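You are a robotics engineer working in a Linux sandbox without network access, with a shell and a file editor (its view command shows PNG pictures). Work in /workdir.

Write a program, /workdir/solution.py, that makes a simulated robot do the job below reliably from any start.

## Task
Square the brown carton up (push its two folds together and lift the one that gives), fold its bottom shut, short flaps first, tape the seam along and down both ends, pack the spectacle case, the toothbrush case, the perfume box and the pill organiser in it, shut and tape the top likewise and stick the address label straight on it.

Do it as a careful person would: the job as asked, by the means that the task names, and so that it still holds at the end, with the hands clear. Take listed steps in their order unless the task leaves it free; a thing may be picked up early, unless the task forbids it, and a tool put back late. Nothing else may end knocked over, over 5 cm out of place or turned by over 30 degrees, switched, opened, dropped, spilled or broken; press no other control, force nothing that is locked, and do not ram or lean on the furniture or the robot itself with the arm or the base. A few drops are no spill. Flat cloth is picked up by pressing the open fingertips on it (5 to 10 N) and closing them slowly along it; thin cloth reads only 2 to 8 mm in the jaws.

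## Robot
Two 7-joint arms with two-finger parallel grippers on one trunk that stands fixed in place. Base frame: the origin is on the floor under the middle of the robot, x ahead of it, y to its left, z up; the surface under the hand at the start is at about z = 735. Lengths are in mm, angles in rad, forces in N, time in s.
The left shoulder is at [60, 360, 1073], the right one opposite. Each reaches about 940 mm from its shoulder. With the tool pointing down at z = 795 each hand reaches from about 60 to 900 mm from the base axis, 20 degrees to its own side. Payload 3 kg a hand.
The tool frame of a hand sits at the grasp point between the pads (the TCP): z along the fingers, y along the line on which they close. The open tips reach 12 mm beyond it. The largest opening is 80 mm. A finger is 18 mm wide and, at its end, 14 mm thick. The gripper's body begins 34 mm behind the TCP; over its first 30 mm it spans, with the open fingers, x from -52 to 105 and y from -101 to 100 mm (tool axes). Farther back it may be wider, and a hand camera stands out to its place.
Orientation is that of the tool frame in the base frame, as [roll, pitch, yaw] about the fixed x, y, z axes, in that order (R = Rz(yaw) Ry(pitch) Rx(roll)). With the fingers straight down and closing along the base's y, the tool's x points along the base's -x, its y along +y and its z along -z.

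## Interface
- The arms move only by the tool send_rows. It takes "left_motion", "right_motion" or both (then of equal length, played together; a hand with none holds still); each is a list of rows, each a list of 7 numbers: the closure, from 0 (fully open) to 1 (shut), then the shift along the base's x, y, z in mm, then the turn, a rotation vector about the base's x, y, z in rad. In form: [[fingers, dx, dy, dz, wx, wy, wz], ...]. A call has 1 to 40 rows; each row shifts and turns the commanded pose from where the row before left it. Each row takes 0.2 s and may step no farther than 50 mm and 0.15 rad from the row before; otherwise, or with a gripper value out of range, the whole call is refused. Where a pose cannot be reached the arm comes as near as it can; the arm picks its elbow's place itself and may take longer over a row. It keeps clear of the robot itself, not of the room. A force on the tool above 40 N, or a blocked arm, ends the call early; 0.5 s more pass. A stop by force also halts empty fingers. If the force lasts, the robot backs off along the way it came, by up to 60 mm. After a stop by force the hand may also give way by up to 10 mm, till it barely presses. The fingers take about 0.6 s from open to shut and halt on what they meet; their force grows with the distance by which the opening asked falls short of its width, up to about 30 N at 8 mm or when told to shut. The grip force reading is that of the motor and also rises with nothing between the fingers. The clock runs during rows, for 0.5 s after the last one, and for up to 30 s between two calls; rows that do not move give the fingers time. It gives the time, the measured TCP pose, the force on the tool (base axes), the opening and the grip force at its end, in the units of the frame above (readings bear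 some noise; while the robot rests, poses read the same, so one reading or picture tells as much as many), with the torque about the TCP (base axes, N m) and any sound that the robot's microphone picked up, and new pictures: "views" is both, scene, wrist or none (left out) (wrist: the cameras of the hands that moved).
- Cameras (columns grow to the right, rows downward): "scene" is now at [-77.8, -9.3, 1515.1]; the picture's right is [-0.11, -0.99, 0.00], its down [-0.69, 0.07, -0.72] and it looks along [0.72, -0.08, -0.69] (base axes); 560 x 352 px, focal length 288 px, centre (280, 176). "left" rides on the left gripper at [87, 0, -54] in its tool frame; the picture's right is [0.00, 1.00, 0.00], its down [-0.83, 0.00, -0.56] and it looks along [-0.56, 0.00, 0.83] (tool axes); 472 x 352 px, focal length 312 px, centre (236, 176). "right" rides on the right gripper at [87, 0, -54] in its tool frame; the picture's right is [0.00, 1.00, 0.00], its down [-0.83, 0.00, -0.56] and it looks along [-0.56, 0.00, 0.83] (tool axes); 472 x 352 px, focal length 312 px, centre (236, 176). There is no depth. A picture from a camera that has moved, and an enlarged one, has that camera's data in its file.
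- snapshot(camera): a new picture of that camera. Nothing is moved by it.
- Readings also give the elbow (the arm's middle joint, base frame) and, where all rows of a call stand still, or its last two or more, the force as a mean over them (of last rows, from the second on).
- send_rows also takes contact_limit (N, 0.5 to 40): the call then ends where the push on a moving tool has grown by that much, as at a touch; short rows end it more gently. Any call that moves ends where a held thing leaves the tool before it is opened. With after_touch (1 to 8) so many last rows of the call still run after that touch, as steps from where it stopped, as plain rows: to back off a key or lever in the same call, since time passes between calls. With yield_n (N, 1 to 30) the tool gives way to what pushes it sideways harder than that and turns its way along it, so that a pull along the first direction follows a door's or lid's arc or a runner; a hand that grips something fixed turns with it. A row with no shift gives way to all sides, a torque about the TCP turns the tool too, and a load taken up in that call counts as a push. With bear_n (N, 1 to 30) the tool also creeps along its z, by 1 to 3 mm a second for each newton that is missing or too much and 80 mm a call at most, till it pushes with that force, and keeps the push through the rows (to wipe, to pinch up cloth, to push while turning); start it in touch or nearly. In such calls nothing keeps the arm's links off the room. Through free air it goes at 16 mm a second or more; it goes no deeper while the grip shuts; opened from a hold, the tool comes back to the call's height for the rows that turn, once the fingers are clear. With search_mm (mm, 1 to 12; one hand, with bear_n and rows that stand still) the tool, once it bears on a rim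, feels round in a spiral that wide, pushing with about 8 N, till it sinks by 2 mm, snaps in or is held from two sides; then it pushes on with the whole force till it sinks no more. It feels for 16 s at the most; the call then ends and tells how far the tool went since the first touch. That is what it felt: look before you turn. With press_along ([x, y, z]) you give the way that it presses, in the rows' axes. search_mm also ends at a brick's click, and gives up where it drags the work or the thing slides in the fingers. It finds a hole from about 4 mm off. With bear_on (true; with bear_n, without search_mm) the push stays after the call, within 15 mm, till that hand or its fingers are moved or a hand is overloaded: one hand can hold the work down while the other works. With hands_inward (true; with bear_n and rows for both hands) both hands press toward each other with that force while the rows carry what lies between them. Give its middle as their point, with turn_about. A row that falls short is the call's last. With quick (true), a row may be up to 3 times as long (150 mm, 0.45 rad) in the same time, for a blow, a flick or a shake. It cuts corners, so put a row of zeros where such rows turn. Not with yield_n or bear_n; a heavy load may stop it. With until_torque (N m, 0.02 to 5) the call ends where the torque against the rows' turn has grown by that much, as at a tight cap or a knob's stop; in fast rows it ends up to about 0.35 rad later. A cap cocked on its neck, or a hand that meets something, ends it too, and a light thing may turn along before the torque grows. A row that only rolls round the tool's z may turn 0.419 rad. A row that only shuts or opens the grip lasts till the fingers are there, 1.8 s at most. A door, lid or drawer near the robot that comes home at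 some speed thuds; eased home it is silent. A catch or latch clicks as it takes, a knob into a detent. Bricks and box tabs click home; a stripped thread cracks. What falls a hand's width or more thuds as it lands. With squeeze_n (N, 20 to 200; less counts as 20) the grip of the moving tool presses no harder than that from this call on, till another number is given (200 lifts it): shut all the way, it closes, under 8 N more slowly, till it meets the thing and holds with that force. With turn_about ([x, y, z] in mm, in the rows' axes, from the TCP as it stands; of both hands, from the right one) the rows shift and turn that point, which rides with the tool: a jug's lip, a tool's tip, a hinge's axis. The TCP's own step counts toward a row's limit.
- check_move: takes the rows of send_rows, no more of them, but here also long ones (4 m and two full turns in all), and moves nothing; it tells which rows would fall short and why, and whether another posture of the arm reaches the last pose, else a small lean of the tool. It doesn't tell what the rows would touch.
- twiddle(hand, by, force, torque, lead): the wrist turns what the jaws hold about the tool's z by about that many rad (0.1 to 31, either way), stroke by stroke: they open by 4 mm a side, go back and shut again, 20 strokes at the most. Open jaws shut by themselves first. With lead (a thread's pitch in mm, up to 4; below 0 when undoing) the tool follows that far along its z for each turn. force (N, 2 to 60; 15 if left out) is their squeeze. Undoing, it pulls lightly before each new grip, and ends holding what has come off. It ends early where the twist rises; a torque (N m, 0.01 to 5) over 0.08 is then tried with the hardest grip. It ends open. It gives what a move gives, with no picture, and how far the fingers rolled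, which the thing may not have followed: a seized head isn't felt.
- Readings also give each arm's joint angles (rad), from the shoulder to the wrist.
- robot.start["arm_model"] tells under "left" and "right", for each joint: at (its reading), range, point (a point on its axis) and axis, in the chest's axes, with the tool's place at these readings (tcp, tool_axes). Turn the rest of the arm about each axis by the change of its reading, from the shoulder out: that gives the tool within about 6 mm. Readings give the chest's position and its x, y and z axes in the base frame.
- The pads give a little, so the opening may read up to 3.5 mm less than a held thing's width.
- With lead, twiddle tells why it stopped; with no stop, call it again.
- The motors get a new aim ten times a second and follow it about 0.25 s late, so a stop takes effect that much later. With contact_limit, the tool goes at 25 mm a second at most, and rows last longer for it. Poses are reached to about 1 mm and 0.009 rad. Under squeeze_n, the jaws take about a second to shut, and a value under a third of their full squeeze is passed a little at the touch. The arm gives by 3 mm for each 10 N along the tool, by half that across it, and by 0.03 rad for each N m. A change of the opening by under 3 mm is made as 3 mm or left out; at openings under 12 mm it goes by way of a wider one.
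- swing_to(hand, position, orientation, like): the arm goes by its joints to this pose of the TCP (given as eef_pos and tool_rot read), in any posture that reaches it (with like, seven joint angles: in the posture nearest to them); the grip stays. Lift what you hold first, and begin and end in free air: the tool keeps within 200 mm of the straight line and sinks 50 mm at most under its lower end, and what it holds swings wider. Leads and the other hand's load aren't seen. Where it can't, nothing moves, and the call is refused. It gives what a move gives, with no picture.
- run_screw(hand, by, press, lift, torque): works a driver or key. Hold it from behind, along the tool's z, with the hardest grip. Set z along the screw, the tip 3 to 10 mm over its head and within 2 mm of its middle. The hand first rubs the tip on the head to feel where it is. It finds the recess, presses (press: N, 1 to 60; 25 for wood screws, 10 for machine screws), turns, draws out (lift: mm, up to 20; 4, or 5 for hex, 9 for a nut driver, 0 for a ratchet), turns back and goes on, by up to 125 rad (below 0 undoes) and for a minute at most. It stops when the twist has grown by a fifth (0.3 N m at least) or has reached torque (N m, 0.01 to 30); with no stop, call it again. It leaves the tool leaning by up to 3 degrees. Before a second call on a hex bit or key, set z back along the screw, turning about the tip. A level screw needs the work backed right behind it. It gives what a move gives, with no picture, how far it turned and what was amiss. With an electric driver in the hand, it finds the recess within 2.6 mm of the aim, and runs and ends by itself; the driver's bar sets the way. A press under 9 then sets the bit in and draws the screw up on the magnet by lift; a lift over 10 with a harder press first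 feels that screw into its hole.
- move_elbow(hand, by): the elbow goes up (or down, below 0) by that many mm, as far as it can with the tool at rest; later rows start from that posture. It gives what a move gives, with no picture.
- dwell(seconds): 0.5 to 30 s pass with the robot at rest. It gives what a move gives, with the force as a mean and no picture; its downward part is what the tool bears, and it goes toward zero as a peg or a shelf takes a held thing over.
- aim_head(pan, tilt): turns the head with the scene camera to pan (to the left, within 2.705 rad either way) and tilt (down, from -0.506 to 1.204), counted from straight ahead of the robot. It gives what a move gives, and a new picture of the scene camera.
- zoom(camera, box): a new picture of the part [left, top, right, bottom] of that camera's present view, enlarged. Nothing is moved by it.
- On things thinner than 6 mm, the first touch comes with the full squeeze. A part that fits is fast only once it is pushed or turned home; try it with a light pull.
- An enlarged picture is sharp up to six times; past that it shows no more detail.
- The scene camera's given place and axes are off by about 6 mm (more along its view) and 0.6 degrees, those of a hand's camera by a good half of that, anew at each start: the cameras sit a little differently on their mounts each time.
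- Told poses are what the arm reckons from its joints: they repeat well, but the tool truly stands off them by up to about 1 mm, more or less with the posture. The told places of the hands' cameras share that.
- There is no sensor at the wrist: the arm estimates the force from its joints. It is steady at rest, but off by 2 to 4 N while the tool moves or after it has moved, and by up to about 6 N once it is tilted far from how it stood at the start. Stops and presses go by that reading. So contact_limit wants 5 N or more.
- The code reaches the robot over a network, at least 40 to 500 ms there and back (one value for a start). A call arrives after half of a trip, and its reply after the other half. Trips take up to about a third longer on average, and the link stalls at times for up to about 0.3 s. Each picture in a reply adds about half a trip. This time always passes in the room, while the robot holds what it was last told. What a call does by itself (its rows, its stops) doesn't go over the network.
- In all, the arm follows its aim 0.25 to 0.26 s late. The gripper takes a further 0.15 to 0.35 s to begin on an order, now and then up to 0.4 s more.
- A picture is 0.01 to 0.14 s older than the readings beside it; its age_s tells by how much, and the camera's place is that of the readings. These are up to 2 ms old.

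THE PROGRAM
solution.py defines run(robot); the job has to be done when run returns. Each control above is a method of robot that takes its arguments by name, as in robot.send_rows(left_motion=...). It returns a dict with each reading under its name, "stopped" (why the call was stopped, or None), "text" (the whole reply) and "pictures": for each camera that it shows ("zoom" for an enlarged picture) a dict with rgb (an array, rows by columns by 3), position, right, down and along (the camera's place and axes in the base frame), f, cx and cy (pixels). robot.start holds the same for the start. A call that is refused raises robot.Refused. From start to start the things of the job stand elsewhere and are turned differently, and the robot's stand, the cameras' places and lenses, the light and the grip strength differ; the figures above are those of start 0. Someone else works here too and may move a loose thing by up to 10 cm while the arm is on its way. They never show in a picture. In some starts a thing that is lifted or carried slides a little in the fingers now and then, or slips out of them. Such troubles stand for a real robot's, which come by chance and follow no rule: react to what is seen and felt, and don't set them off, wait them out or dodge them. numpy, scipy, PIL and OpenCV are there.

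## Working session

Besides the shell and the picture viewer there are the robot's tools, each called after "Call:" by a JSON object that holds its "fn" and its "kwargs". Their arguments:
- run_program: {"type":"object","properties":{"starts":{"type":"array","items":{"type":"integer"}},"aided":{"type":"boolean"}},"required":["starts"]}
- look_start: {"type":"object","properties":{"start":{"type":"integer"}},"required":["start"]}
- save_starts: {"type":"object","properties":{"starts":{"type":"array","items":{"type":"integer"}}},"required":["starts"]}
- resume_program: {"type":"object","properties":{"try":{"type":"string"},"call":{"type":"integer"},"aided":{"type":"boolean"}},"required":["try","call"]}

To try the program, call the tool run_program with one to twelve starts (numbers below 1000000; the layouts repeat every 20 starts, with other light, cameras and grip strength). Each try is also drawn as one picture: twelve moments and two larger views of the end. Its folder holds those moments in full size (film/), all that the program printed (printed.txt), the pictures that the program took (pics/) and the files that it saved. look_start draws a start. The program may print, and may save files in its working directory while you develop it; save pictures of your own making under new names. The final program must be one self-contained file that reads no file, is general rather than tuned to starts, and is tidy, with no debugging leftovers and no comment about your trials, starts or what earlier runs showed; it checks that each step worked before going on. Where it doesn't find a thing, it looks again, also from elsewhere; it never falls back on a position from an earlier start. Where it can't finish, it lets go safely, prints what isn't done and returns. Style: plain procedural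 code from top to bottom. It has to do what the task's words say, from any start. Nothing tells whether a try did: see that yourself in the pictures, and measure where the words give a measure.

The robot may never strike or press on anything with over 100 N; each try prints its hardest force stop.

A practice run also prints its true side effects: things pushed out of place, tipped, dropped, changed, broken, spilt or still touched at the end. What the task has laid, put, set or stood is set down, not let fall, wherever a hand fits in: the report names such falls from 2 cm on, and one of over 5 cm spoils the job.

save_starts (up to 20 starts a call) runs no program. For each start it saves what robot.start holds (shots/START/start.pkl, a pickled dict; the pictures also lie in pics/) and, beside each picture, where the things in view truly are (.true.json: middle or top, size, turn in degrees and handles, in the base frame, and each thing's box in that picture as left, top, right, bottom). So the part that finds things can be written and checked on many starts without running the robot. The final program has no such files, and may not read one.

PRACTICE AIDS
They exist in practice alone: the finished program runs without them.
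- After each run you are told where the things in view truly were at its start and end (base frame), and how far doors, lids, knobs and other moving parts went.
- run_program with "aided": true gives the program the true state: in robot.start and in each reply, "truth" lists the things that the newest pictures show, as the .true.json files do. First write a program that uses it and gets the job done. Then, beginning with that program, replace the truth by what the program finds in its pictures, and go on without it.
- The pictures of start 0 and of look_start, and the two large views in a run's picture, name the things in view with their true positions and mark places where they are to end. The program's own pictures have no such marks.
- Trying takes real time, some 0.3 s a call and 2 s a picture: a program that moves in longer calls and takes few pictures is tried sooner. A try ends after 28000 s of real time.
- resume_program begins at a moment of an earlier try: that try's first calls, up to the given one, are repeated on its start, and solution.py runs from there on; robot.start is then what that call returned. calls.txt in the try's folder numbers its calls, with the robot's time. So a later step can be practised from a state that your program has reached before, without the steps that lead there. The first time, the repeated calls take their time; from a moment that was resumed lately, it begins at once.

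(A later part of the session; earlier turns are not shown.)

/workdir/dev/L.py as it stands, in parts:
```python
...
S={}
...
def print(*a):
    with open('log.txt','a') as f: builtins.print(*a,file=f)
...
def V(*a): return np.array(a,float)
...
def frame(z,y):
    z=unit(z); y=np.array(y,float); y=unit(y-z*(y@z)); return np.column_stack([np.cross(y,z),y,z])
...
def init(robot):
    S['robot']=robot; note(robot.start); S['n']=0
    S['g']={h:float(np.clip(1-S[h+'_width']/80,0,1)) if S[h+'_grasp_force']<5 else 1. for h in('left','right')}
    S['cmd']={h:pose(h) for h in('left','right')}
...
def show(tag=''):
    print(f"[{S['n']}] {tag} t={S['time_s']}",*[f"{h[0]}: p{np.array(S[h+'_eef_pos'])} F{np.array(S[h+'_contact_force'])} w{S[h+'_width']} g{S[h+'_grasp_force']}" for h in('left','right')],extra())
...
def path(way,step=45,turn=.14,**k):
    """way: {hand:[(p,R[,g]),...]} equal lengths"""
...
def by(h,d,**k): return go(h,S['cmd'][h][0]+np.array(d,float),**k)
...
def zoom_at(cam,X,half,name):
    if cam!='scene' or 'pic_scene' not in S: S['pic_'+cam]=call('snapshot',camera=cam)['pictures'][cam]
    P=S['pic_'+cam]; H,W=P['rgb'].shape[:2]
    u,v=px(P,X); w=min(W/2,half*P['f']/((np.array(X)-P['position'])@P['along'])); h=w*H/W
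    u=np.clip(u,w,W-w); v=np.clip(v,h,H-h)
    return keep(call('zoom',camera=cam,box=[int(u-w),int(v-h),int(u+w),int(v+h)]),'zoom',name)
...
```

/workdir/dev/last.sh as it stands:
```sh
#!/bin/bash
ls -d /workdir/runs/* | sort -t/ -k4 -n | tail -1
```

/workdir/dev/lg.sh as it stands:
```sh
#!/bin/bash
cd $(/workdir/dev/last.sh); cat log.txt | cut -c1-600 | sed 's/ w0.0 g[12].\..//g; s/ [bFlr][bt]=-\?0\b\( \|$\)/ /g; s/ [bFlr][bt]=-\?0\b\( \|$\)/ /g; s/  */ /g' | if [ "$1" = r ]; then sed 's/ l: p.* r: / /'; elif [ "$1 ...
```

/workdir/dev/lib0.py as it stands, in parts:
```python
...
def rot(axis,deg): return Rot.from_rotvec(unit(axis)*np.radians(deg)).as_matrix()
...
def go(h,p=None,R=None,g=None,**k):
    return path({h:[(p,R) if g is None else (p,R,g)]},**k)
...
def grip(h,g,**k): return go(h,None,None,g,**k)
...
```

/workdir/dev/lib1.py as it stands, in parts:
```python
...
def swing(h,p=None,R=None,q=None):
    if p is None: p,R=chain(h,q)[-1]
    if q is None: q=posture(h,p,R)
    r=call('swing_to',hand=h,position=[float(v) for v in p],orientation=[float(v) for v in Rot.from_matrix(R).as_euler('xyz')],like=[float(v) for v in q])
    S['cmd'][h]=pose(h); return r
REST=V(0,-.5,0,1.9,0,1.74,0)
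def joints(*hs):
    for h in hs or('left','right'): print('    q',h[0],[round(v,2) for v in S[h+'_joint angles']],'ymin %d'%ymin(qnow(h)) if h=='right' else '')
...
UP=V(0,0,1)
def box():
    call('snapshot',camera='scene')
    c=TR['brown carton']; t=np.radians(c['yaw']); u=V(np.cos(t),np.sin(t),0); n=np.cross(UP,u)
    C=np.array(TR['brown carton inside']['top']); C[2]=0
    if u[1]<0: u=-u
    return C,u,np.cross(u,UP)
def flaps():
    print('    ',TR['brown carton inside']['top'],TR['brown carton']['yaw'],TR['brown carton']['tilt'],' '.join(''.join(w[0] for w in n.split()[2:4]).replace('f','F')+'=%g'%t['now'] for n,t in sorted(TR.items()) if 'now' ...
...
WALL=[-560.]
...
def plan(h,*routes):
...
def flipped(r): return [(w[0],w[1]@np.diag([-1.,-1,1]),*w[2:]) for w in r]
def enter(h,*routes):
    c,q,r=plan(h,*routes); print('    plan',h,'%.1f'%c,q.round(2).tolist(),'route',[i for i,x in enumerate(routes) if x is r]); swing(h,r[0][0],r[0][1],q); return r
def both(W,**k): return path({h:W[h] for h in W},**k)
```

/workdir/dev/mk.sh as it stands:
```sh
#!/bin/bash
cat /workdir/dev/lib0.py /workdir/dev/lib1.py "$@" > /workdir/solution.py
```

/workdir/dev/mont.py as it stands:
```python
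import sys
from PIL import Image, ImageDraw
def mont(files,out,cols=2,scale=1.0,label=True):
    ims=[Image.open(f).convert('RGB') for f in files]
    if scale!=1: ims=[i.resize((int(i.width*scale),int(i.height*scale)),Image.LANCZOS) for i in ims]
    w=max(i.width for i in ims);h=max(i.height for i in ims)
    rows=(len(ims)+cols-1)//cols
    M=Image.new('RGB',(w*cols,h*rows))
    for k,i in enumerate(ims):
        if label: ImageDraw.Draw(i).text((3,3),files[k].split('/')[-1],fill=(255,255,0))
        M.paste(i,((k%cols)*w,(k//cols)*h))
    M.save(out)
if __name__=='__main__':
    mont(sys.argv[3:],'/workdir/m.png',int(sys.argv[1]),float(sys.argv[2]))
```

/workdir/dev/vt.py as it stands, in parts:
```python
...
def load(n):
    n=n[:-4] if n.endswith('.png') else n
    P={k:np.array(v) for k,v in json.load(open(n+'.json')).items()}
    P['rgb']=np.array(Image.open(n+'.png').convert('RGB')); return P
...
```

```bash
cd /workdir; tail -8 runs/028_start14/calls.txt | cut -c1-150
```

```text
34 104.8 s send_rows
35 106.4 s send_rows
36 106.6 s snapshot
37 106.8 s zoom
38 109.9 s send_rows
39 110.1 s zoom
40 121.0 s dwell
41 121.2 s snapshot
```

View /workdir/m.png

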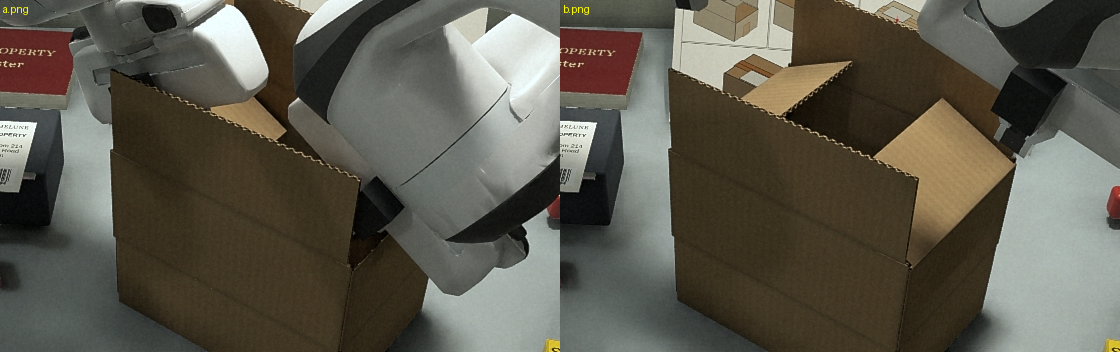

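```bash
cd /workdir; cat > dev/e16.py <<'E'
def run(robot):
    init(robot)
    C,u,v=box(); flaps()
    def tip(o,a,tau,rho=58):
        a,t=np.radians([a,tau]); z=-o*np.sin(t)-UP*np.cos(t); R=frame(z,np.cross(z,o))
        X=C+o*85+UP*921.5+rho*(-o*np.sin(a)+UP*np.cos(a))+(o*np.cos(a)+UP*np.sin(a))*(3.5+9*abs(np.cos(a+t)))
        return X-12*z,R,.3
    O={'left':-v,'right':v}
    T={'left':45,'right':25}
    def route(h):
        p,R,g=tip(O[h],-20,T[h]); return [(p+UP*80,R,g)]+[tip(O[h],a,T[h]) for a in(-20,30,60,90)]
    for h in O: by(h,[0,0,60],g=.3)
    for h in O: swing(h,q=REST)
    for h in O: enter(h,route(h))
    both({h:[route(h)[1]] for h in O},step=20); a0=-20
    for a in(5,15,25,40,60,75,90):
        both({h:[tip(O[h],x,T[h]) for x in np.linspace(a0,a,5)[1:]] for h in O},views='scene'); a0=a; show('a=%d'%a); flaps()
        if a in(25,90): zoom_at('scene',C+UP*900,250,'a%d'%a)
        if S['stopped']: break
    joints()
E
dev/mk.sh dev/e16.py
```

```text
(no output)
```

Call:
{"fn": "resume_program", "kwargs": {"try": "028_start14", "call": 41, "aided": true}}

```text
start 14: the program crashed; ended at 137 s after 6 calls; force stops 0; side effects: none; picture: runs/029_start14/film.png
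truly, at the start (base frame, mm): brown carton middle [713.0, -28.0, 737.0], turned -93.0 degrees; spectacle case middle [615.0, 276.0, 752.0], turned 95.0 degrees; brown carton inside top [668.0, -26.0, 823.0], turned -93.0 degrees; toothbrush case middle [673.0, -465.0, 748.0], turned -82.0 degrees; perfume box middle [703.0, 228.0, 753.0], turned -72.0 degrees; pill organiser middle [591.0, -396.0, 746.0], turned 77.0 degrees; address label middle [814.0, 200.0, 810.0], turned -93.0 degrees; brown carton back bottom flap middle [611.0, -193.0, 747.0], turned to 0.0 degrees (shut 90.0, open 0.0); brown carton back wall middle [705.0, -197.0, 747.0], turned to 178.0 degrees (shut 90.0, open 0.0); label feeder middle [840.0, 199.0, 772.0], turned -93.0 degrees; brown carton left bottom flap middle [625.0, 12.0, 744.0], turned to 0.0 degrees (shut 90.0, open 0.0); brown carton front bottom flap middle [619.0, -23.0, 737.0], turned to 0.0 degrees (shut 90.0, open 0.0); brown carton left wall middle [714.0, 7.0, 744.0], turned to 2.0 degrees (shut 90.0, open 0.0); brown carton back top flap middle [798.0, -202.0, 747.0], turned to 0.0 degrees (shut 90.0, open 0.0); brown carton left top flap middle [804.0, 3.0, 744.0], turned to 0.0 degrees (shut 90.0, open 0.0); brown carton front top flap middle [806.0, -32.0, 737.0], turned to 0.0 degrees (shut 90.0, open 0.0)
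truly, at the end (base frame, mm): brown carton middle [613.0, -30.0, 871.0], turned -126.0 degrees; spectacle case middle [615.0, 276.0, 752.0], turned 95.0 degrees; brown carton inside top [683.0, -81.0, 916.0], turned -126.0 degrees; toothbrush case middle [673.0, -465.0, 748.0], turned -82.0 degrees; perfume box middle [703.0, 228.0, 753.0], turned -72.0 degrees; pill organiser middle [591.0, -396.0, 746.0], turned 77.0 degrees; address label middle [814.0, 200.0, 810.0], turned -93.0 degrees; brown carton front bottom flap middle [613.0, -30.0, 965.0], turned to -0.0 degrees (shut 90.0, open 0.0); brown carton left bottom flap middle [729.0, -15.0, 938.0], turned to 62.4 degrees (shut 90.0, open 0.0); brown carton right bottom flap middle [634.0, -151.0, 936.0], turned to 66.0 degrees (shut 90.0, open 0.0); brown carton back bottom flap middle [750.0, -138.0, 965.0], turned to -1.0 degrees (shut 90.0, open 0.0); brown carton left wall middle [753.0, 15.0, 871.0], turned to 87.7 degrees (shut 90.0, open 0.0); brown carton right wall middle [609.0, -182.0, 871.0], turned to 87.7 degrees (shut 90.0, open 0.0); brown carton back wall middle [749.0, -137.0, 871.0], turned to 92.3 degrees (shut 90.0, open 0.0); brown carton front top flap middle [613.0, -30.0, 778.0], turned to 0.6 degrees (shut 90.0, open 0.0); brown carton left top flap middle [753.0, 15.0, 782.0], turned to 0.0 degrees (shut 90.0, open 0.0)
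truly, parts that move: brown carton back bottom flap turns from 90 (shut) to 0 (open) degrees: 0 at the start, -1 to 0 on the way, -1 at the end; brown carton back wall turns from 90 (shut) to 0 (open) degrees: 178 at the start, 87.8 to 178 on the way, 92.3 at the end; brown carton left bottom flap turns from 90 (shut) to 0 (open) degrees: 0 at the start, 0 to 118.2 on the way, 62.4 at the end; brown carton front bottom flap turns from 90 (shut) to 0 (open) degrees: 0 at the start, 0 to 0 on the way, -0 at the end; brown carton left wall turns from 90 (shut) to 0 (open) degrees: 2 at the start, 2 to 92.2 on the way, 87.7 at the end; brown carton back top flap turns from 90 (shut) to 0 (open) degrees: 0 at the start, 0 to 0 on the way, 0 at the end; brown carton left top flap turns from 90 (shut) to 0 (open) degrees: 0 at the start, 0 to 0 on the way, 0 at the end; brown carton front top flap turns from 90 (shut) to 0 (open) degrees: 0 at the start, 0 to 0.6 on the way, 0.6 at the end
Traceback (most recent call last):
  File "solution.py", line 216, in run
    for h in O: enter(h,route(h))
                ~~~~~^^^^^^^^^^^^
  File "solution.py", line 201, in enter
    c,q,r=plan(h,*routes); print('    plan',h,'%.1f'%c,q.round(2).tolist(),'route',[i for i,x in enumerate(routes) if x is r]); swing(h,r[0][0],r[0][1],q); return r
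                                                       ^^^^^^^
AttributeError: 'NoneType' object has no attribute 'round'
```

```bash
cd /workdir; dev/lg.sh; R=$(dev/last.sh); python3 dev/mont.py 2 1 $R/a*.png
```

```text
 [683.0, -81.0, 916.0] -126.0 90 bw=92.3 lb=62.4 lw=87.7 rb=66 rw=87.7
 plan left 0.3 [0.45, 0.11, 0.16, 2.32, -0.03, -0.06, 0.0] route [0]
    for h in O: enter(h,route(h))
                ~~~~~^^^^^^^^^^^^
  File "solution.py", line 201, in enter
    c,q,r=plan(h,*routes); print('    plan',h,'%.1f'%c,q.round(2).tolist(),'route',[i for i,x in enumerate(routes) if x is r]); swing(h,r[0][0],r[0][1],q); return r
                                                       ^^^^^^^
AttributeError: 'NoneType' object has no attribute 'round'Traceback (most recent call last):
  File "/workdir/dev/mont.py", line 14, in <module>
    mont(sys.argv[3:],'/workdir/m.png',int(sys.argv[1]),float(sys.argv[2]))
    ~~~~^^^^^^^^^^^^^^^^^^^^^^^^^^^^^^^^^^^^^^^^^^^^^^^^^^^^^^^^^^^^^^^^^^^
  File "/workdir/dev/mont.py", line 4, in mont
    ims=[Image.open(f).convert('RGB') for f in files]
         ~~~~~~~~~~^^^
    fp = builtins.open(filename, "rb")
FileNotFoundError: [Errno 2] No such file or directory: '/workdir/runs/029_start14/a*.png'
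```

```bash
cd /workdir; cat dev/lib0.py dev/lib1.py > dev/L.py; cat > /tmp/t1.py <<'E'
import sys; sys.path.insert(0,'/workdir/dev')
import L; from L import *
import builtins; print=builtins.print
for h in('left','right'): S[h+'_joint angles']=list(REST)
C=V(683,-81,0); t=np.radians(54); u=V(np.cos(t),np.sin(t),0); v=np.cross(u,UP)
def tip(o,a,tau,rho=58):
    a,t=np.radians([a,tau]); z=-o*np.sin(t)-UP*np.cos(t); R=frame(z,np.cross(z,o))
    X=C+o*85+UP*921.5+rho*(-o*np.sin(a)+UP*np.cos(a))+(o*np.cos(a)+UP*np.sin(a))*(3.5+9*abs(np.cos(a+t)))
    return X-12*z,R,.3
for t0 in(-15,-5,5,15):
  for t1 in (0,10,20):
    T=lambda a:np.interp(a,[-20,90],[t0,t1])
    p,R,g=tip(v,-20,t0); r=[(p+UP*60,R,g)]+[tip(v,a,T(a)) for a in(-20,30,60,90)]
    c,q,_=plan('right',r); print(t0,t1,round(c,1),None if q is None else q.round(2).tolist())
E
cd /tmp; python3 t1.py
```

```text
-15 0 0.5 [0.26, 0.57, 0.1, 1.37, -0.31, 1.07, -2.04]
-15 10 0.5 [0.39, 0.57, -0.07, 1.38, -0.2, 1.05, -2.09]
-15 20 0.5 [0.39, 0.57, -0.07, 1.38, -0.2, 1.05, -2.09]
-5 0 0.5 [0.33, 0.65, -0.04, 1.21, -0.05, 1.23, -2.2]
-5 10 0.6 [0.33, 0.65, -0.04, 1.21, -0.05, 1.23, -2.2]
-5 20 0.6 [0.33, 0.65, -0.04, 1.21, -0.05, 1.23, -2.2]
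5 0 0.6 [0.26, 0.77, 0.02, 0.99, 0.05, 1.44, -2.25]
5 10 0.6 [0.26, 0.77, 0.02, 0.99, 0.05, 1.44, -2.25]
5 20 0.7 [0.26, 0.77, 0.02, 0.99, 0.05, 1.44, -2.25]
15 0 1000000000.0 None
15 10 1000000000.0 None
15 20 1000000000.0 None
```

```bash
cd /workdir; python3 - <<'E'
s=open('dev/e16.py').read()
s=s.replace("T={'left':45,'right':25}","T={'left':lambda a:45,'right':lambda a:np.interp(a,[-20,90],[0,20])}")
s=s.replace("tip(O[h],-20,T[h])","tip(O[h],-20,T[h](-20))").replace("tip(O[h],a,T[h])","tip(O[h],a,T[h](a))").replace("tip(O[h],x,T[h])","tip(O[h],x,T[h](x))").replace("UP*80","UP*60")
open('dev/e16.py','w').write(s)
E
dev/mk.sh dev/e16.py
```

```text
(no output)
```

Call:
{"fn": "resume_program", "kwargs": {"try": "028_start14", "call": 41, "aided": true}}

```text
start 14: the program ran to its end; ended at 149 s after 14 calls; force stops 2, the hardest at 49 N; side effects: lp carton back bottom is still touched; lp carton front bottom is still touched; picture: runs/030_start14/film.png
truly, at the start (base frame, mm): brown carton middle [713.0, -28.0, 737.0], turned -93.0 degrees; spectacle case middle [615.0, 276.0, 752.0], turned 95.0 degrees; brown carton inside top [668.0, -26.0, 823.0], turned -93.0 degrees; toothbrush case middle [673.0, -465.0, 748.0], turned -82.0 degrees; perfume box middle [703.0, 228.0, 753.0], turned -72.0 degrees; pill organiser middle [591.0, -396.0, 746.0], turned 77.0 degrees; address label middle [814.0, 200.0, 810.0], turned -93.0 degrees; brown carton back bottom flap middle [611.0, -193.0, 747.0], turned to 0.0 degrees (shut 90.0, open 0.0); brown carton back wall middle [705.0, -197.0, 747.0], turned to 178.0 degrees (shut 90.0, open 0.0); label feeder middle [840.0, 199.0, 772.0], turned -93.0 degrees; brown carton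 left bottom flap middle [625.0, 12.0, 744.0], turned to 0.0 degrees (shut 90.0, open 0.0); brown carton front bottom flap middle [619.0, -23.0, 737.0], turned to 0.0 degrees (shut 90.0, open 0.0); brown carton left wall middle [714.0, 7.0, 744.0], turned to 2.0 degrees (shut 90.0, open 0.0); brown carton back top flap middle [798.0, -202.0, 747.0], turned to 0.0 degrees (shut 90.0, open 0.0); brown carton left top flap middle [804.0, 3.0, 744.0], turned to 0.0 degrees (shut 90.0, open 0.0); brown carton front top flap middle [806.0, -32.0, 737.0], turned to 0.0 degrees (shut 90.0, open 0.0)
truly, at the end (base frame, mm): brown carton middle [617.0, -36.0, 871.0], turned -127.0 degrees; spectacle case middle [615.0, 276.0, 752.0], turned 95.0 degrees; brown carton inside top [687.0, -88.0, 916.0], turned -127.0 degrees; toothbrush case middle [673.0, -465.0, 748.0], turned -82.0 degrees; perfume box middle [703.0, 228.0, 753.0], turned -72.0 degrees; pill organiser middle [591.0, -396.0, 746.0], turned 77.0 degrees; address label middle [814.0, 200.0, 810.0], turned -93.0 degrees; brown carton front bottom flap middle [620.0, -38.0, 965.0], turned to 4.5 degrees (shut 90.0, open 0.0); brown carton back bottom flap middle [753.0, -138.0, 965.0], turned to 5.3 degrees (shut 90.0, open 0.0); brown carton back wall middle [756.0, -141.0, 872.0], turned to 90.2 degrees (shut 90.0, open 0.0); brown carton right bottom flap middle [637.0, -154.0, 936.0], turned to 65.9 degrees (shut 90.0, open 0.0); brown carton left bottom flap middle [737.0, -21.0, 938.0], turned to 62.5 degrees (shut 90.0, open 0.0); brown carton left wall middle [760.0, 9.0, 872.0], turned to 89.8 degrees (shut 90.0, open 0.0); brown carton right wall middle [614.0, -186.0, 872.0], turned to 89.8 degrees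 (shut 90.0, open 0.0); brown carton front top flap middle [618.0, -36.0, 778.0], turned to 0.9 degrees (shut 90.0, open 0.0); brown carton back top flap middle [756.0, -141.0, 778.0], turned to 0.3 degrees (shut 90.0, open 0.0)
truly, parts that move: brown carton back bottom flap turns from 90 (shut) to 0 (open) degrees: 0 at the start, -1 to 5.3 on the way, 5.3 at the end; brown carton back wall turns from 90 (shut) to 0 (open) degrees: 178 at the start, 90.1 to 178 on the way, 90.2 at the end; brown carton left bottom flap turns from 90 (shut) to 0 (open) degrees: 0 at the start, 0 to 62.6 on the way, 62.5 at the end; brown carton front bottom flap turns from 90 (shut) to 0 (open) degrees: 0 at the start, 0 to 5.3 on the way, 4.5 at the end; brown carton left wall turns from 90 (shut) to 0 (open) degrees: 2 at the start, 2 to 89.9 on the way, 89.8 at the end; brown carton back top flap turns from 90 (shut) to 0 (open) degrees: 0 at the start, 0 to 0.3 on the way, 0.3 at the end; brown carton left top flap turns from 90 (shut) to 0 (open) degrees: 0 at the start, 0 to 0 on the way, 0 at the end; brown carton front top flap turns from 90 (shut) to 0 (open) degrees: 0 at the start, 0 to 0.9 on the way, 0.9 at the end
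```

```bash
cd /workdir; dev/lg.sh; R=$(dev/last.sh); python3 dev/mont.py 2 1 $R/a*.png
```

```text
 [683.0, -81.0, 916.0] -126.0 90 bw=92.3 lb=62.4 lw=87.7 rb=66 rw=87.7
 plan left 0.4 [0.5, 0.14, 0.11, 2.33, -0.03, -0.11, 0.0] route [0]
 plan right 0.6 [0.23, 0.7, 0.1, 1.11, -0.06, 1.33, -2.2] route [0]
[9] a=5 t=143.9 l: p[603.6 -23.2 988.6] F[-2.7 1.7 0.1] w56.1 g0.2 r: p[ 759.3 -136.7 992.8] F[ 3.8 -0.4 0.6] w55.8 g0.0 
 [681.0, -83.0, 916.0] -126.0 90 bb=5.1 bw=90.3 Fb=4.5 lb=62.5 lw=89.7 rb=66 rw=89.7
[10] a=15 t=145.5 l: p[606.4 -25.7 988.1] F[-23.9 15.9 3.6] w56.1 g0.0 r: p[ 757.9 -141.3 996.8] F[ 22.7 -12.6 1.8] w55.8 g0.2 
 [683.0, -85.0, 916.0] -126.0 90 bb=5.3 bw=90.1 Fb=5.3 lb=62.6 lw=89.9 rb=66 rw=89.9
[11] STOPPED send_rows t=146.8 l: p[606.9 -27.2 986.3] F[-4.3 0.5 1. ] w56.1 g0.1 r: p[ 758.6 -144.4 997.6] F[ 4.2 -1.7 -1.9] w55.8 g0.1 stopped in row 3 (left hand): the force on the tool passed its limit at 46 N (the readings are from after the stop); the commanded pose is now the measured one
[11] a=25 t=146.8 l: p[606.9 -27.2 986.3] F[-4.3 0.5 1. ] w56.1 g0.1 r: p[ 758.6 -144.4 997.6] F[ 4.2 -1.7 -1.9] w55.8 g0.1 stopped in row 3 (left hand): the force on the tool passed its limit at 46 N (the readings are from after the stop); the commanded pose is now the measured one
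 [685.0, -87.0, 916.0] -127.0 90 bb=5.2 bw=90.2 Fb=4.7 lb=62.5 lw=89.8 rb=66 rw=89.8
[14] STOPPED send_rows t=148.5 l: p[607.5 -27.4 983. ] F[-3.5 2.1 1.7] w56.1 g0.1 r: p[ 757. -148.4 999.3] F[1.6 0.6 1.1] w55.8 g0.0 stopped in row 2 (left hand): the force on the tool passed its limit at 49 N (the readings are from after the stop); the commanded pose is now the measured one
[14] a=40 t=148.5 l: p[607.5 -27.4 983. ] F[-3.5 2.1 1.7] w56.1 g0.1 r: p[ 757. -148.4 999.3] F[1.6 0.6 1.1] w55.8 g0.0 stopped in row 2 (left hand): the force on the tool passed its limit at 49 N (the readings are from after the stop); the commanded pose is now the measured one
 [686.0, -88.0, 917.0] -127.0 90 bb=5.3 bw=90.2 Fb=4.7 lb=62.5 lw=89.8 rb=65.9 rw=89.8
 q l [0.54, 0.34, 0.07, 2.21, -0.06, -0.17, 0.01] 
 q r [0.18, 0.69, 0.14, 1.24, -0.0, 1.27, -2.21] ymin -416
```

```bash
cd /workdir; cat > dev/fake.py <<'E'
"""offline kinematic stand-in: python3 dev/fake.py script [Cx Cy psi]"""
import sys,builtins,os,numpy as np
from scipy.spatial.transform import Rotation as Rot
class Fake:
    class Refused(Exception): pass
    def __init__(s,M,truth=None,q=None):
        s.M=M; s.q=q or {h:M['REST'].copy() for h in('left','right')}; s.cmd={h:M['chain'](h,s.q[h])[-1] for h in s.q}; s.g={h:0. for h in s.q}; s.truth=truth; s.t=0; s.n=0; s.start=s.state(); s.warn=[]
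    def state(s,stop=None):
        r={'time_s':round(s.t,1),'stopped':stop,'text':'','truth':s.truth}
        P=dict(rgb=np.zeros((352,560,3),np.uint8),position=np.array([-78,0,1515.]),right=np.array([0,-1,0.]),down=np.array([-.69,0,-.72]),along=np.array([.72,0,-.69]),f=288,cx=280,cy=176)
        r['pictures']={k:P for k in('scene','left','right','zoom')}
        for h in s.q:
            p,R=s.M['chain'](h,s.q[h])[-1]
            r.update({h+'_eef_pos':p,h+'_tool_rot':Rot.from_matrix(R).as_euler('xyz'),h+'_contact_force':[0,0,0],h+'_ft_torque':[0,0,0],h+'_width':80*(1-s.g[h]),h+'_grasp_force':0,h+'_joint angles':list(s.q[h])})
        return r
    def send_rows(s,left_motion=None,right_motion=None,**k):
        s.n+=1; M=s.M; T={}
        for h,rows in(('left',left_motion),('right',right_motion)):
            if not rows: continue
            P=[]
            for r in rows:
                p,R=s.cmd[h]; s.cmd[h]=(p+r[1:4],Rot.from_rotvec(r[4:]).as_matrix()@R); P.append(s.cmd[h]); s.g[h]=r[0]
            Q=M['track'](h,s.q[h],P)[:,0]; s.q[h]=Q[-1]; T[h]=Q
            miss=np.linalg.norm(M['chain'](h,Q)[-1][0]-np.array([p for p,R in P]),axis=1).max()
            m=np.minimum(Q-M['LIM'][:,0],M['LIM'][:,1]-Q).min(0); m[3]=min(m[3],Q[:,3].min()-.4)
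            y=M['ymin'](Q).min() if h=='right' else 0
            if miss>2 or m.min()<.12 or y<M['WALL'][0]: s.say('call %d %s miss %.0f joint %d margin %.2f ymin %d'%(s.n,h,miss,m.argmin()+1,m.min(),y))
            n=len(rows)
        s.t+=.2*n+.5
        B={h:M['balls'](h,T[h] if h in T else s.q[h][None]) for h in s.q}
        d=np.linalg.norm(B['left'][:,:,None]-B['right'][:,None],axis=-1)-M['RAD'][:,None]-M['RAD']
        if d.min()<15: s.say('call %d arms %.0f balls %s'%(s.n,d.min(),np.unravel_index(d.argmin(),d.shape)[1:]))
        return s.state()
    def say(s,t): s.warn.append(t); builtins.print('  !!',t)
    def swing_to(s,hand,position,orientation,like):
        s.n+=1; s.t+=3; s.q[hand]=np.array(like); s.cmd[hand]=s.M['chain'](hand,s.q[hand])[-1]; return s.state()
    def __getattr__(s,name):
        def f(**k): s.n+=1; return s.state()
        return f
if __name__=='__main__':
    src=''.join(open('/workdir/dev/'+f).read() for f in('lib0.py','lib1.py'))+''.join(open(f).read() for f in sys.argv[1].split(','))
    M={}; exec(src,M); M['print']=lambda *a:builtins.print(*a) if 'plan' in str(a[0]) else None
    x,y,psi=map(float,sys.argv[2:5]); os.chdir('/tmp')
    T=[dict(name='brown carton',centre=[x,y,871],yaw=psi,tilt=90),dict(name='brown carton inside',top=[x,y,916])]
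    M['run'](Fake(M,T))
E
cat > dev/e17.py <<'E'
def axes(psi): u=rot(UP,psi)@V(1,0,0); return u,np.cross(u,UP)
def reyaw(C,u,C2,psi2,Z0):
    psi=np.degrees(np.arctan2(u[1],u[0])); opts={}
    for h in('left','right'):
        routes=[]
        for turn in((psi2-psi)%180,(psi2-psi)%180-180):
            for side in(1,-1):
                def at(s,dz=0):
                    uu,w=axes(psi+turn*s); return (C+(C2-C)*s+w*side*86.7+UP*(Z0+67+dz),frame(-UP,w))
                r=[at(0,70)]+[at(s) for s in np.linspace(0,1,9)]+[at(1,70)]; routes+=[r,flipped(r)]
        opts[h]=(plan(h,*routes)[0],routes)
    h=min(opts,key=lambda h:opts[h][0]); grip(h,.4); r=enter(h,*opts[h][1])
    go(h,*r[1],step=20); grip(h,1); path({h:r[2:-1]},step=15,turn=.08); grip(h,.4); go(h,*r[-1]); swing(h,q=REST)
def close(C,u,Z0):
    w=np.cross(u,UP); at=lambda a,b,c:C+u*a+w*b+UP*(Z0+c)
    def K(inner,outer,depth=31,pitch=10):
        d=V(*outer)-V(*inner); m=(V(*outer)+V(*inner))/2; z=rot(w,0)@(-u*np.cos(np.radians(pitch))-UP*np.sin(np.radians(pitch)))
        return at(120-depth,*m)-12*z,frame(z,-w*d[0]-UP*d[1]),float(np.clip(1-(np.hypot(*d)-14)/80,0,1))
    z=w*np.sin(.35)-UP*np.cos(.35); RH=frame(z,np.cross(z,w)); TH=V(-9,54*np.sign(RH[:,1]@u),12)
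    H=lambda depth,h:(at(depth-120,-5,h)-RH@TH,RH,0.)
    k=lambda depth,h:K((32,11+h),(106,69+h),depth)
    KS=[k(-25,110),k(-15,48),k(31,45),k(31,20),k(31,-1)]
    HS=[H(-15,100),H(-15,48),H(31,45),H(31,20),H(31,-1)]
    KF=[K((32,10),(106-58*s,68-33*s)) for s in np.arange(1,8)/7]
    flat=lambda depth,h:K((-47,h+12),(47,h+12),depth,20)
    KO=[K((32,13),(51,41)),K((32,20),(51,48),-20),flat(-20,40),flat(30,15),flat(30,0)]
    RP=frame(-UP,np.cross(-UP,-u))
    P=lambda b,h:(at(50,b,h+12),RP,0.)
    HP=[P(-57,120),P(-57,68)]+[P(40-(85-70*np.sin(a)+3.5*np.cos(a)),70*np.cos(a)+3.5*np.sin(a)) for a in np.radians([10,20,32,43])]+[P(0,33),P(0,3)]
    for h in('left','right'): grip(h,0)
    enter('left',KS+KF+KO); enter('right',HS+[H(20,130)]+HP)
    for i in(1,2,4): both({'left':KS[i-(i==4):i+1],'right':HS[i-(i==4):i+1]},step=10,views='scene'); show('short'); flaps()
    zoom_at('scene',at(0,0,0),250,'a1')
    path({'left':KF},step=4,views='scene'); show('long1'); flaps(); zoom_at('scene',at(0,0,0),250,'a2')
    path({'right':[H(31,15),H(20,130),HP[0],HP[1]]},step=30,views='scene'); show('over2'); flaps()
    path({'right':HP[2:-1]},step=8,views='scene'); show('long2'); flaps(); zoom_at('scene',at(0,0,0),250,'a3')
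    path({'left':KO[:2]},step=10); path({'right':HP[-1:]},step=6,views='scene'); show('both'); flaps()
    path({'left':KO[2:4]},step=20); path({'left':KO[4:]},step=4,views='scene'); show('hold'); flaps()
    go('right',*P(0,130),views='scene'); show('held'); flaps(); swing('right',q=REST); zoom_at('scene',at(0,0,0),250,'a4'); joints()
def run(robot):
    init(robot); WALL[0]=-600
    for h in('left','right'): swing(h,q=REST)
    C,u,v=box(); C2=V(660,-60,0)
    reyaw(C,u,C2,140,921.5)
    C,u,v=box(); flaps()
    if 'Fake' in str(type(robot)): C,u=C2,axes(140)[0]
    close(C,u,921.5)
E
python3 dev/fake.py dev/e17.py 683 -81 54
```

```text
    plan right 0.1 [0.6, 0.3, -0.07, 1.7, 0.02, 1.14, -0.42] route [3]
    plan left 14.2 [0.97, -0.08, -0.53, 2.39, 2.69, 0.61, -0.37] route [0]
    plan right 3.8 [-0.57, 0.95, 1.16, 1.39, -0.75, 1.02, -3.46] route [0]
  !! call 18 left miss 0 joint 5 margin 0.10 ymin 0
  !! call 19 left miss 0 joint 5 margin 0.06 ymin 0
  !! call 22 left miss 0 joint 5 margin -0.03 ymin 0
  !! call 27 left miss 0 joint 5 margin -0.02 ymin 0
  !! call 29 left miss 0 joint 5 margin -0.06 ymin 0
  !! call 29 arms 11 balls (np.int64(13), np.int64(10))
  !! call 30 left miss 0 joint 5 margin -0.06 ymin 0
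  !! call 30 arms 12 balls (np.int64(13), np.int64(10))
```

```bash
cd /workdir; python3 - <<'E'
s=open('dev/e17.py').read()
a=s.index("def close(C,u,Z0):"); b=s.index("    for h in('left','right'): grip(h,0)")
body=s[a:b].replace("def close(","def closing(")+"    return at,KS,KF,KO,HS,HP,H,P\n"
s=s[:a]+body+"def close(C,u,Z0):\n    at,KS,KF,KO,HS,HP,H,P=closing(C,u,Z0)\n"+s[b:]
open('dev/e17.py','w').write(s)
E
cat > /tmp/t2.py <<'E'
import builtins,os
exec(''.join(open('/workdir/dev/'+f).read() for f in('lib0.py','lib1.py','e17.py'))); print=builtins.print
for h in('left','right'): S[h+'_joint angles']=list(REST)
def tape(C,u,Z0,pitch=0):
    # travel along u; gun axis a from handle to nose
    w=np.cross(u,UP); out=[]
    for s,h,t in[(-175,-50,-25),(-137,-50,-25),(-137,13,-25),(-100,17,-15),(100,17,10),(137,13,35),(137,-50,40),(137,-50,55),(170,0,55)]:
        t=np.radians(t); x=u*np.sin(t)+UP*np.cos(t); R=frame(w,np.cross(w,x))
        out.append((C+u*s+UP*(Z0+h)-R@V(-192,-33,-16),R))
    return out
if __name__=='__main__':
 for Z0 in(921.5,839.5):
  for x,y in[(610,-160),(690,-160),(650,-60),(610,30),(690,30)]:
    WALL[0]=y+25-585
    row=[]
    for psi in(90,105,120,135,150):
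        C=V(x,y,0); u=axes(psi)[0]
        at,KS,KF,KO,HS,HP,H,P=closing(C,u,Z0)
        k=KS+KF+KO
        row.append('%5.1f %5.1f %5.1f %5.1f'%tuple(min(c,999) for c in(plan('left',k,flipped(k))[0],plan('right',HS)[0],plan('right',HP)[0],plan('right',tape(C,u,Z0))[0])))
    print(int(Z0),x,'%4d'%y,' | '.join(row))
E
cd /tmp; time python3 t2.py; python3 - <<'E'
import json
for i in range(20):
    t=json.load(open('/workdir/shots/%d/pics/000_scene.true.json'%i)); t=t['things'] if isinstance(t,dict) else t
    c=[x for x in t if x['name']=='brown carton']
    print(i,*( [c[0]['centre'][:2],c[0]['yaw']] if c else []),end='; ')
E
```

```text
921 610 -160   0.5   0.6   0.1 291.8 |   0.3   1.4   0.7  46.6 |   0.4   1.6   0.2  34.0 |  23.0   2.0   0.3  55.0 |  10.5   1.0   0.3  13.5
921 690 -160   0.7   0.6   0.2 999.0 |   0.4   0.9   0.2  68.4 |   0.4   1.6   0.3  32.4 |  11.8   3.8   0.3  34.1 |  19.8   2.2   0.4   3.4
921 650  -60   0.6   0.6   0.2 999.0 |   0.3   0.7   0.2 120.3 |   0.3   1.1   0.2  54.7 |   6.3   2.1   0.3  60.6 |  35.7   3.5   0.3  19.0
921 610   30   0.3   0.7   0.2   9.4 |   1.1   0.6   0.2 999.0 |   0.7   0.8   0.3  82.0 |   1.5   1.6   0.3  62.0 |  35.3   5.7   0.3  40.4
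921 690   30   0.5   0.5   0.4 999.0 |   0.5   0.7   0.4 999.0 |   0.6   0.9   0.4  76.4 |   0.3   1.9   0.4  62.6 |  22.3 999.0   0.4  63.9
839 610 -160   0.8   0.6   0.2  63.8 |   0.4   0.9   0.2  73.9 |   0.8   1.3   0.3  73.9 | 999.0   1.3   0.6  42.8 |  10.4   0.7   0.6   7.8
839 690 -160   1.0   0.7   0.3  61.7 |   0.6   0.9   0.3  69.4 |   0.6   1.4   0.3  57.0 |  15.7   2.6   0.4  23.1 | 999.0   1.4   0.4 196.7
839 650  -60   0.5   0.6   0.3 146.0 |   0.4   0.7   0.3  96.3 |   0.4   1.0   0.3  76.6 |   8.6   1.8   0.3  43.7 | 999.0   2.1   0.4  13.4
839 610   30   0.5   0.5   0.3   4.6 |   0.8   0.6   0.3 132.9 |   0.4   0.8   0.3 100.7 |   2.7   1.5   0.3  66.5 | 999.0   3.8   0.4  34.6
839 690   30   0.5   0.6   0.5 999.0 |   0.8   0.8   0.5 114.4 |   0.4   1.0   0.5  89.5 |   0.7   1.9   0.5  54.8 |  25.5  14.0   0.5 999.0
0 [703.0, -30.0] -99.0; 1 [689.0, 52.0] -82.0; 2 [698.0, 14.0] -77.0; 3 [737.0, 53.0] -90.0; 4 [705.0, 61.0] -91.0; 5 [659.0, 58.0] -89.0; 6; 7 [737.0, -47.0] -90.0; 8 [750.0, -22.0] -89.0; 9 [737.0, 53.0] -90.0; 10 [691.0, -17.0] -85.0; 11 [681.0, 51.0] -87.0; 12 [739.0, 56.0] -95.0; 13 [737.0, -147.0] -90.0; 14 [713.0, -28.0] -93.0; 15; 16 [737.0, 53.0] -90.0; 17 [671.0, 37.0] -75.0; 18 [684.0, 21.0] -76.0; 19; 
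real	0m6.428s
user	0m6.474s
sys	0m0.128s
```

```bash
cat > /tmp/t3.py <<'E'
__name__='x'
exec(open('/tmp/t2.py').read())
def tape(C,u,Z0,pitch,t1=-25):
    w=np.cross(u,UP); out=[]; G=rot([0,1,0],-pitch)   # tool in gun-use frame
    for s,h,t in[(-165,-50,t1),(-137,-50,t1),(-137,13,t1),(-100,17,-10),(100,17,20),(137,13,45),(137,-50,52),(137,-50,33),(170,0,33)]:
        t=np.radians(t); x=u*np.sin(t)+UP*np.cos(t); R=frame(w,np.cross(w,x))
        out.append((C+u*s+UP*(Z0+h)-R@V(-200,-33,-16+pitch*.5),R@G@np.diag([-1.,-1,1]) if pitch else R))
    return out
for pitch in(0,25,35):
 print('pitch',pitch,tape(V(0,0,0),V(0,1,0),0,pitch)[3][1][:,2])
 for Z0 in(921.5,839.5):
  for x,y in[(690,-160),(650,-60),(610,30),(690,30)]:
    WALL[0]=y+25-585
    print(int(Z0),x,'%4d'%y,' '.join('%6.1f'%min(999,plan('right',tape(V(x,y,0),axes(psi)[0],Z0,pitch))[0]) for psi in(60,75,90,105,120,135,150,165,180)))
E
cd /tmp; python3 t3.py
```

```text
pitch 0 [1. 0. 0.]
921 690 -160   26.8  999.0  999.0   50.1   30.3   24.6    1.5  999.0  999.0
921 650  -60  999.0    1.9  999.0  128.0   49.6   49.9   12.7  999.0  999.0
921 610   30  999.0  999.0    8.8  999.0   70.5   56.0   29.5    3.2  999.0
921 690   30  999.0  999.0   99.5  999.0   66.0   57.7   18.1  999.0  999.0
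839 690 -160  200.8    8.6   65.4   69.4   53.1   17.5    1.9  999.0  999.0
839 650  -60  999.0    1.6  153.3   99.2   75.1   38.7    8.8  999.0  999.0
839 610   30  999.0  999.0    4.9  165.0   98.8   62.2   25.4    4.1  999.0
839 690   30  999.0  999.0  755.1  112.5   87.6   49.0  999.0  999.0  999.0
pitch 25 [ 0.9  0.1 -0.4]
921 690 -160  999.0    9.8   13.1    3.1    2.6    7.7  999.0  999.0  999.0
921 650  -60  999.0  999.0   11.8   12.7    4.0    3.0   11.1  999.0  999.0
921 610   30  999.0  999.0  207.4   12.7   11.5    1.7    6.5  999.0  999.0
921 690   30  999.0  999.0  999.0   10.5    7.8    1.4  999.0  999.0  999.0
839 690 -160  999.0   16.1   21.9   14.0    5.5   25.3  999.0  999.0  999.0
839 650  -60  999.0  999.0   18.8   21.5    4.7   11.9   32.1  999.0  999.0
839 610   30  999.0  999.0  537.9   20.9   19.5    3.1   21.5  999.0  999.0
839 690   30  999.0  999.0  999.0   19.2   18.5    4.5  999.0  999.0  999.0
pitch 35 [ 0.8  0.1 -0.6]
921 690 -160  999.0  179.5    2.9    3.6    1.3    1.7  999.0  999.0  999.0
921 650  -60  999.0  999.0    6.2    2.7    6.3    1.8    3.1  999.0  999.0
921 610   30  999.0  999.0  999.0    5.6    4.1    4.4    7.1  999.0  999.0
921 690   30  999.0  999.0  999.0    1.4    1.1    0.9  999.0  999.0  999.0
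839 690 -160  999.0  532.3   12.7    9.8    2.1    7.4  999.0  999.0  999.0
839 650  -60  999.0  999.0   10.9   12.4    9.6    1.7   13.0  999.0  999.0
839 610   30  999.0  999.0  999.0   11.8   11.6    5.2    4.3  999.0  999.0
839 690   30  999.0  999.0  999.0    9.6    9.2    2.7  999.0  999.0  999.0
```

```bash
cd /workdir; sed -i 's/reyaw(C,u,C2,140,921.5)/reyaw(C,u,C2,122,921.5)/; s/axes(140)/axes(122)/' dev/e17.py; python3 dev/fake.py dev/e17.py 683 -81 54; dev/mk.sh dev/e17.py
```

```text
    plan right 0.1 [0.6, 0.3, -0.07, 1.7, 0.02, 1.14, -0.42] route [3]
    plan left 0.4 [0.68, 0.08, -0.42, 2.26, 2.09, 0.9, 0.05] route [0]
    plan right 1.1 [-0.55, 0.54, 0.84, 1.73, -0.39, 0.73, -3.3] route [0]
  !! call 29 arms 11 balls (np.int64(13), np.int64(10))
  !! call 30 arms 12 balls (np.int64(13), np.int64(10))
```

Call:
{"fn": "resume_program", "kwargs": {"try": "028_start14", "call": 41, "aided": true}}

```text
start 14: the program ran to its end; ended at 192 s after 33 calls; force stops 2, the hardest at 46 N; side effects: lp carton left bottom is still touched; lp carton back bottom is still touched; picture: runs/031_start14/film.png
truly, at the start (base frame, mm): brown carton middle [713.0, -28.0, 737.0], turned -93.0 degrees; spectacle case middle [615.0, 276.0, 752.0], turned 95.0 degrees; brown carton inside top [668.0, -26.0, 823.0], turned -93.0 degrees; toothbrush case middle [673.0, -465.0, 748.0], turned -82.0 degrees; perfume box middle [703.0, 228.0, 753.0], turned -72.0 degrees; pill organiser middle [591.0, -396.0, 746.0], turned 77.0 degrees; address label middle [814.0, 200.0, 810.0], turned -93.0 degrees; brown carton back bottom flap middle [611.0, -193.0, 747.0], turned to 0.0 degrees (shut 90.0, open 0.0); brown carton back wall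 middle [705.0, -197.0, 747.0], turned to 178.0 degrees (shut 90.0, open 0.0); label feeder middle [840.0, 199.0, 772.0], turned -93.0 degrees; brown carton left bottom flap middle [625.0, 12.0, 744.0], turned to 0.0 degrees (shut 90.0, open 0.0); brown carton front bottom flap middle [619.0, -23.0, 737.0], turned to 0.0 degrees (shut 90.0, open 0.0); brown carton left wall middle [714.0, 7.0, 744.0], turned to 2.0 degrees (shut 90.0, open 0.0); brown carton back top flap middle [798.0, -202.0, 747.0], turned to 0.0 degrees (shut 90.0, open 0.0); brown carton left top flap middle [804.0, 3.0, 744.0], turned to 0.0 degrees (shut 90.0, open 0.0); brown carton front top flap middle [806.0, -32.0, 737.0], turned to 0.0 degrees (shut 90.0, open 0.0)
truly, at the end (base frame, mm): brown carton middle [617.0, -132.0, 871.0], turned -35.0 degrees; spectacle case middle [615.0, 276.0, 752.0], turned 95.0 degrees; brown carton inside top [667.0, -61.0, 916.0], turned -35.0 degrees; toothbrush case middle [673.0, -465.0, 748.0], turned -82.0 degrees; perfume box middle [703.0, 228.0, 753.0], turned -72.0 degrees; pill organiser middle [591.0, -396.0, 746.0], turned 77.0 degrees; address label middle [814.0, 200.0, 810.0], turned -93.0 degrees; brown carton left bottom flap middle [602.0, -16.0, 929.0], turned to 75.9 degrees (shut 90.0, open 0.0); brown carton left wall middle [568.0, 8.0, 871.0], turned to 89.5 degrees (shut 90.0, open 0.0); brown carton back bottom flap middle [715.0, 6.0, 965.0], turned to 5.1 degrees (shut 90.0, open 0.0); brown carton back wall middle [718.0, 9.0, 871.0], turned to 90.5 degrees (shut 90.0, open 0.0); brown carton left top flap middle [568.0, 8.0, 782.0], turned to 0.0 degrees (shut 90.0, open 0.0); brown carton front bottom flap middle [616.0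, -133.0, 965.0], turned to -1.3 degrees (shut 90.0, open 0.0); brown carton back top flap middle [718.0, 9.0, 778.0], turned to -0.3 degrees (shut 90.0, open 0.0); brown carton right bottom flap middle [734.0, -108.0, 934.0], turned to 68.2 degrees (shut 90.0, open 0.0); brown carton front top flap middle [617.0, -131.0, 778.0], turned to 1.4 degrees (shut 90.0, open 0.0)
truly, parts that move: brown carton back bottom flap turns from 90 (shut) to 0 (open) degrees: 0 at the start, -1 to 25.1 on the way, 5.1 at the end; brown carton back wall turns from 90 (shut) to 0 (open) degrees: 178 at the start, 88.4 to 178 on the way, 90.5 at the end; brown carton left bottom flap turns from 90 (shut) to 0 (open) degrees: 0 at the start, 0 to 86.1 on the way, 75.9 at the end; brown carton front bottom flap turns from 90 (shut) to 0 (open) degrees: 0 at the start, -1.4 to 0 on the way, -1.3 at the end; brown carton left wall turns from 90 (shut) to 0 (open) degrees: 2 at the start, 2 to 91.6 on the way, 89.5 at the end; brown carton back top flap turns from 90 (shut) to 0 (open) degrees: 0 at the start, -0.7 to 1.6 on the way, -0.3 at the end; brown carton left top flap turns from 90 (shut) to 0 (open) degrees: 0 at the start, 0 to 0 on the way, 0 at the end; brown carton front top flap turns from 90 (shut) to 0 (open) degrees: 0 at the start, 0 to 1.4 on the way, 1.4 at the end
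```

```bash
cd /workdir; dev/lg.sh; R=$(dev/last.sh); python3 dev/mont.py 2 1 $R/a?.png; tail -2 $R/calls.txt
```

```text
 plan right 0.1 [0.6, 0.3, -0.07, 1.7, 0.02, 1.14, -0.42] route [3]
 [660.0, -60.0, 916.0] -58.0 90 
 plan left 0.4 [0.68, 0.08, -0.42, 2.26, 2.09, 0.9, 0.05] route [0]
 plan right 1.1 [-0.55, 0.54, 0.84, 1.73, -0.39, 0.73, -3.3] route [0]
[17] short t=162.5 l: p[ 639.9 101.1 1012.1] F[-1.3 0.5 0.3] w79.9 g0.1 r: p[ 759.4 -220.7 983.3] F[-1.1 1.4 2.7] w79.5 g0.2 
 [660.0, -60.0, 916.0] -58.0 90 bw=92.5 lb=62.4 lw=87.5 rb=65.9 rw=87.5
[18] short t=164.4 l: p[ 665.2 61.9 1008.9] F[-3.3 3.9 -0.3] w79.9 g0.1 r: p[ 734.8 -181.2 980.2] F[-0.8 0.8 1.9] w79.5 g0.0 
 [660.0, -60.0, 916.0] -58.0 90 bw=92.5 lb=62.4 lw=87.5 rb=65.9 rw=87.5
[19] short t=166.3 l: p[665.4 61.2 965.8] F[-0.5 1.5 5. ] w79.5 g0.0 r: p[ 735. -180.8 937.3] F[-0.1 0.6 8.3] w79.9 g0.7 
 [661.0, -61.0, 916.0] -58.0 90 bw=92.3 lb=77.1 lw=87.7 rb=84.9 rw=87.7
[22] long1 t=170.9 l: p[640.3 47.4 948.4] F[0.9 4. 7.1] w18.8 g15.8 r: p[ 734.9 -182. 935. ] F[-0.4 -0.9 2.9] w79.5 g0.0 
 [647.0, -73.0, 916.0] -48.0 90 bb=25 bw=92.1 lb=85.3 lw=87.9 rb=89.6 rw=87.9
[24] over2 t=175.8 l: p[640.3 46.4 948.1] F[-2.2 1.6 7.1] w17.2 g5.5 r: p[ 585.1 -48.1 1001.7] F[0.7 1.1 0.6] w79.5 g0.0 
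 [625.0, -81.0, 917.0] -60.0 89 bb=19.9 bw=89.5 lb=84.2 lw=90.5 rb=81.3 rw=90.5
[25] STOPPED send_rows t=178.5 l: p[652.5 59.7 948.3] F[4.9 6.5 2.9] w19.8 g19.1 r: p[ 627.9 -19.4 1001.1] F[-5.9 -3. -1.3] w78.5 g0.0 stopped in row 10 (right hand): the force on the tool passed its limit at 42 N (the readings are from after the stop); the commanded pose is now the measured one
[25] long2 t=178.5 l: p[652.5 59.7 948.3] F[4.9 6.5 2.9] w19.8 g19.1 r: p[ 627.9 -19.4 1001.1] F[-5.9 -3. -1.3] w78.5 g0.0 stopped in row 10 (right hand): the force on the tool passed its limit at 42 N (the readings are from after the stop); the commanded pose is now the measured one
 [650.0, -73.0, 918.0] -54.0 89 bb=12.3 bt=1.5 bw=88.4 lb=86.1 lw=91.6 rb=71.4 rw=91.6
[28] STOPPED send_rows t=183.3 l: p[625.6 105.3 954.6] F[ 0.3 2.1 -0.3] w22.1 g12.7 r: p[635.1 -14.3 983.8] F[-2.8 -1.3 5.1] w79.2 g0.0 stopped in row 9 (right hand): the force on the tool passed its limit at 46 N (the readings are from after the stop); the commanded pose is now the measured one
[28] both t=183.3 l: p[625.6 105.3 954.6] F[ 0.3 2.1 -0.3] w22.1 g12.7 r: p[635.1 -14.3 983.8] F[-2.8 -1.3 5.1] w79.2 g0.0 stopped in row 9 (right hand): the force on the tool passed its limit at 46 N (the readings are from after the stop); the commanded pose is now the measured one
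 [627.0, -26.0, 916.0] -51.0 90 bb=8.5 bw=89.6 Fb=-1.4 lb=77 lw=90.4 rb=70.6 rw=90.4
[30] hold t=187.7 l: p[616.2 40.9 935.6] F[-2.3 4. 7.2] w79.9 g0.6 r: p[634.9 -14.5 982.2] F[-0.2 -1.6 1.6] w79.5 g0.0 
 [667.0, -60.0, 916.0] -35.0 90 bb=4.1 bw=90.9 Fb=-1.3 lb=72.5 lw=89.1 rb=68.1 rw=89.1
[31] held t=188.8 l: p[616. 40.1 934.8] F[-2.9 2.9 6.8] w79.9 g0.3 r: p[ 633. -17.3 1061.7] F[ 2. 1.4 -1.8] w79.9 g0.1 
 [667.0, -61.0, 916.0] -35.0 90 bb=5 bw=90.5 Fb=-1.3 Ft=1.1 lb=74.7 lw=89.5 rb=68.2
 q l [0.68, 0.34, -0.23, 2.17, 2.32, 0.69, 0.62] 
 q r [0.0, -0.5, -0.0, 1.9, 0.0, 1.74, 0.0] ymin -493
73 191.7 s swing_to
74 191.8 s zoom
```

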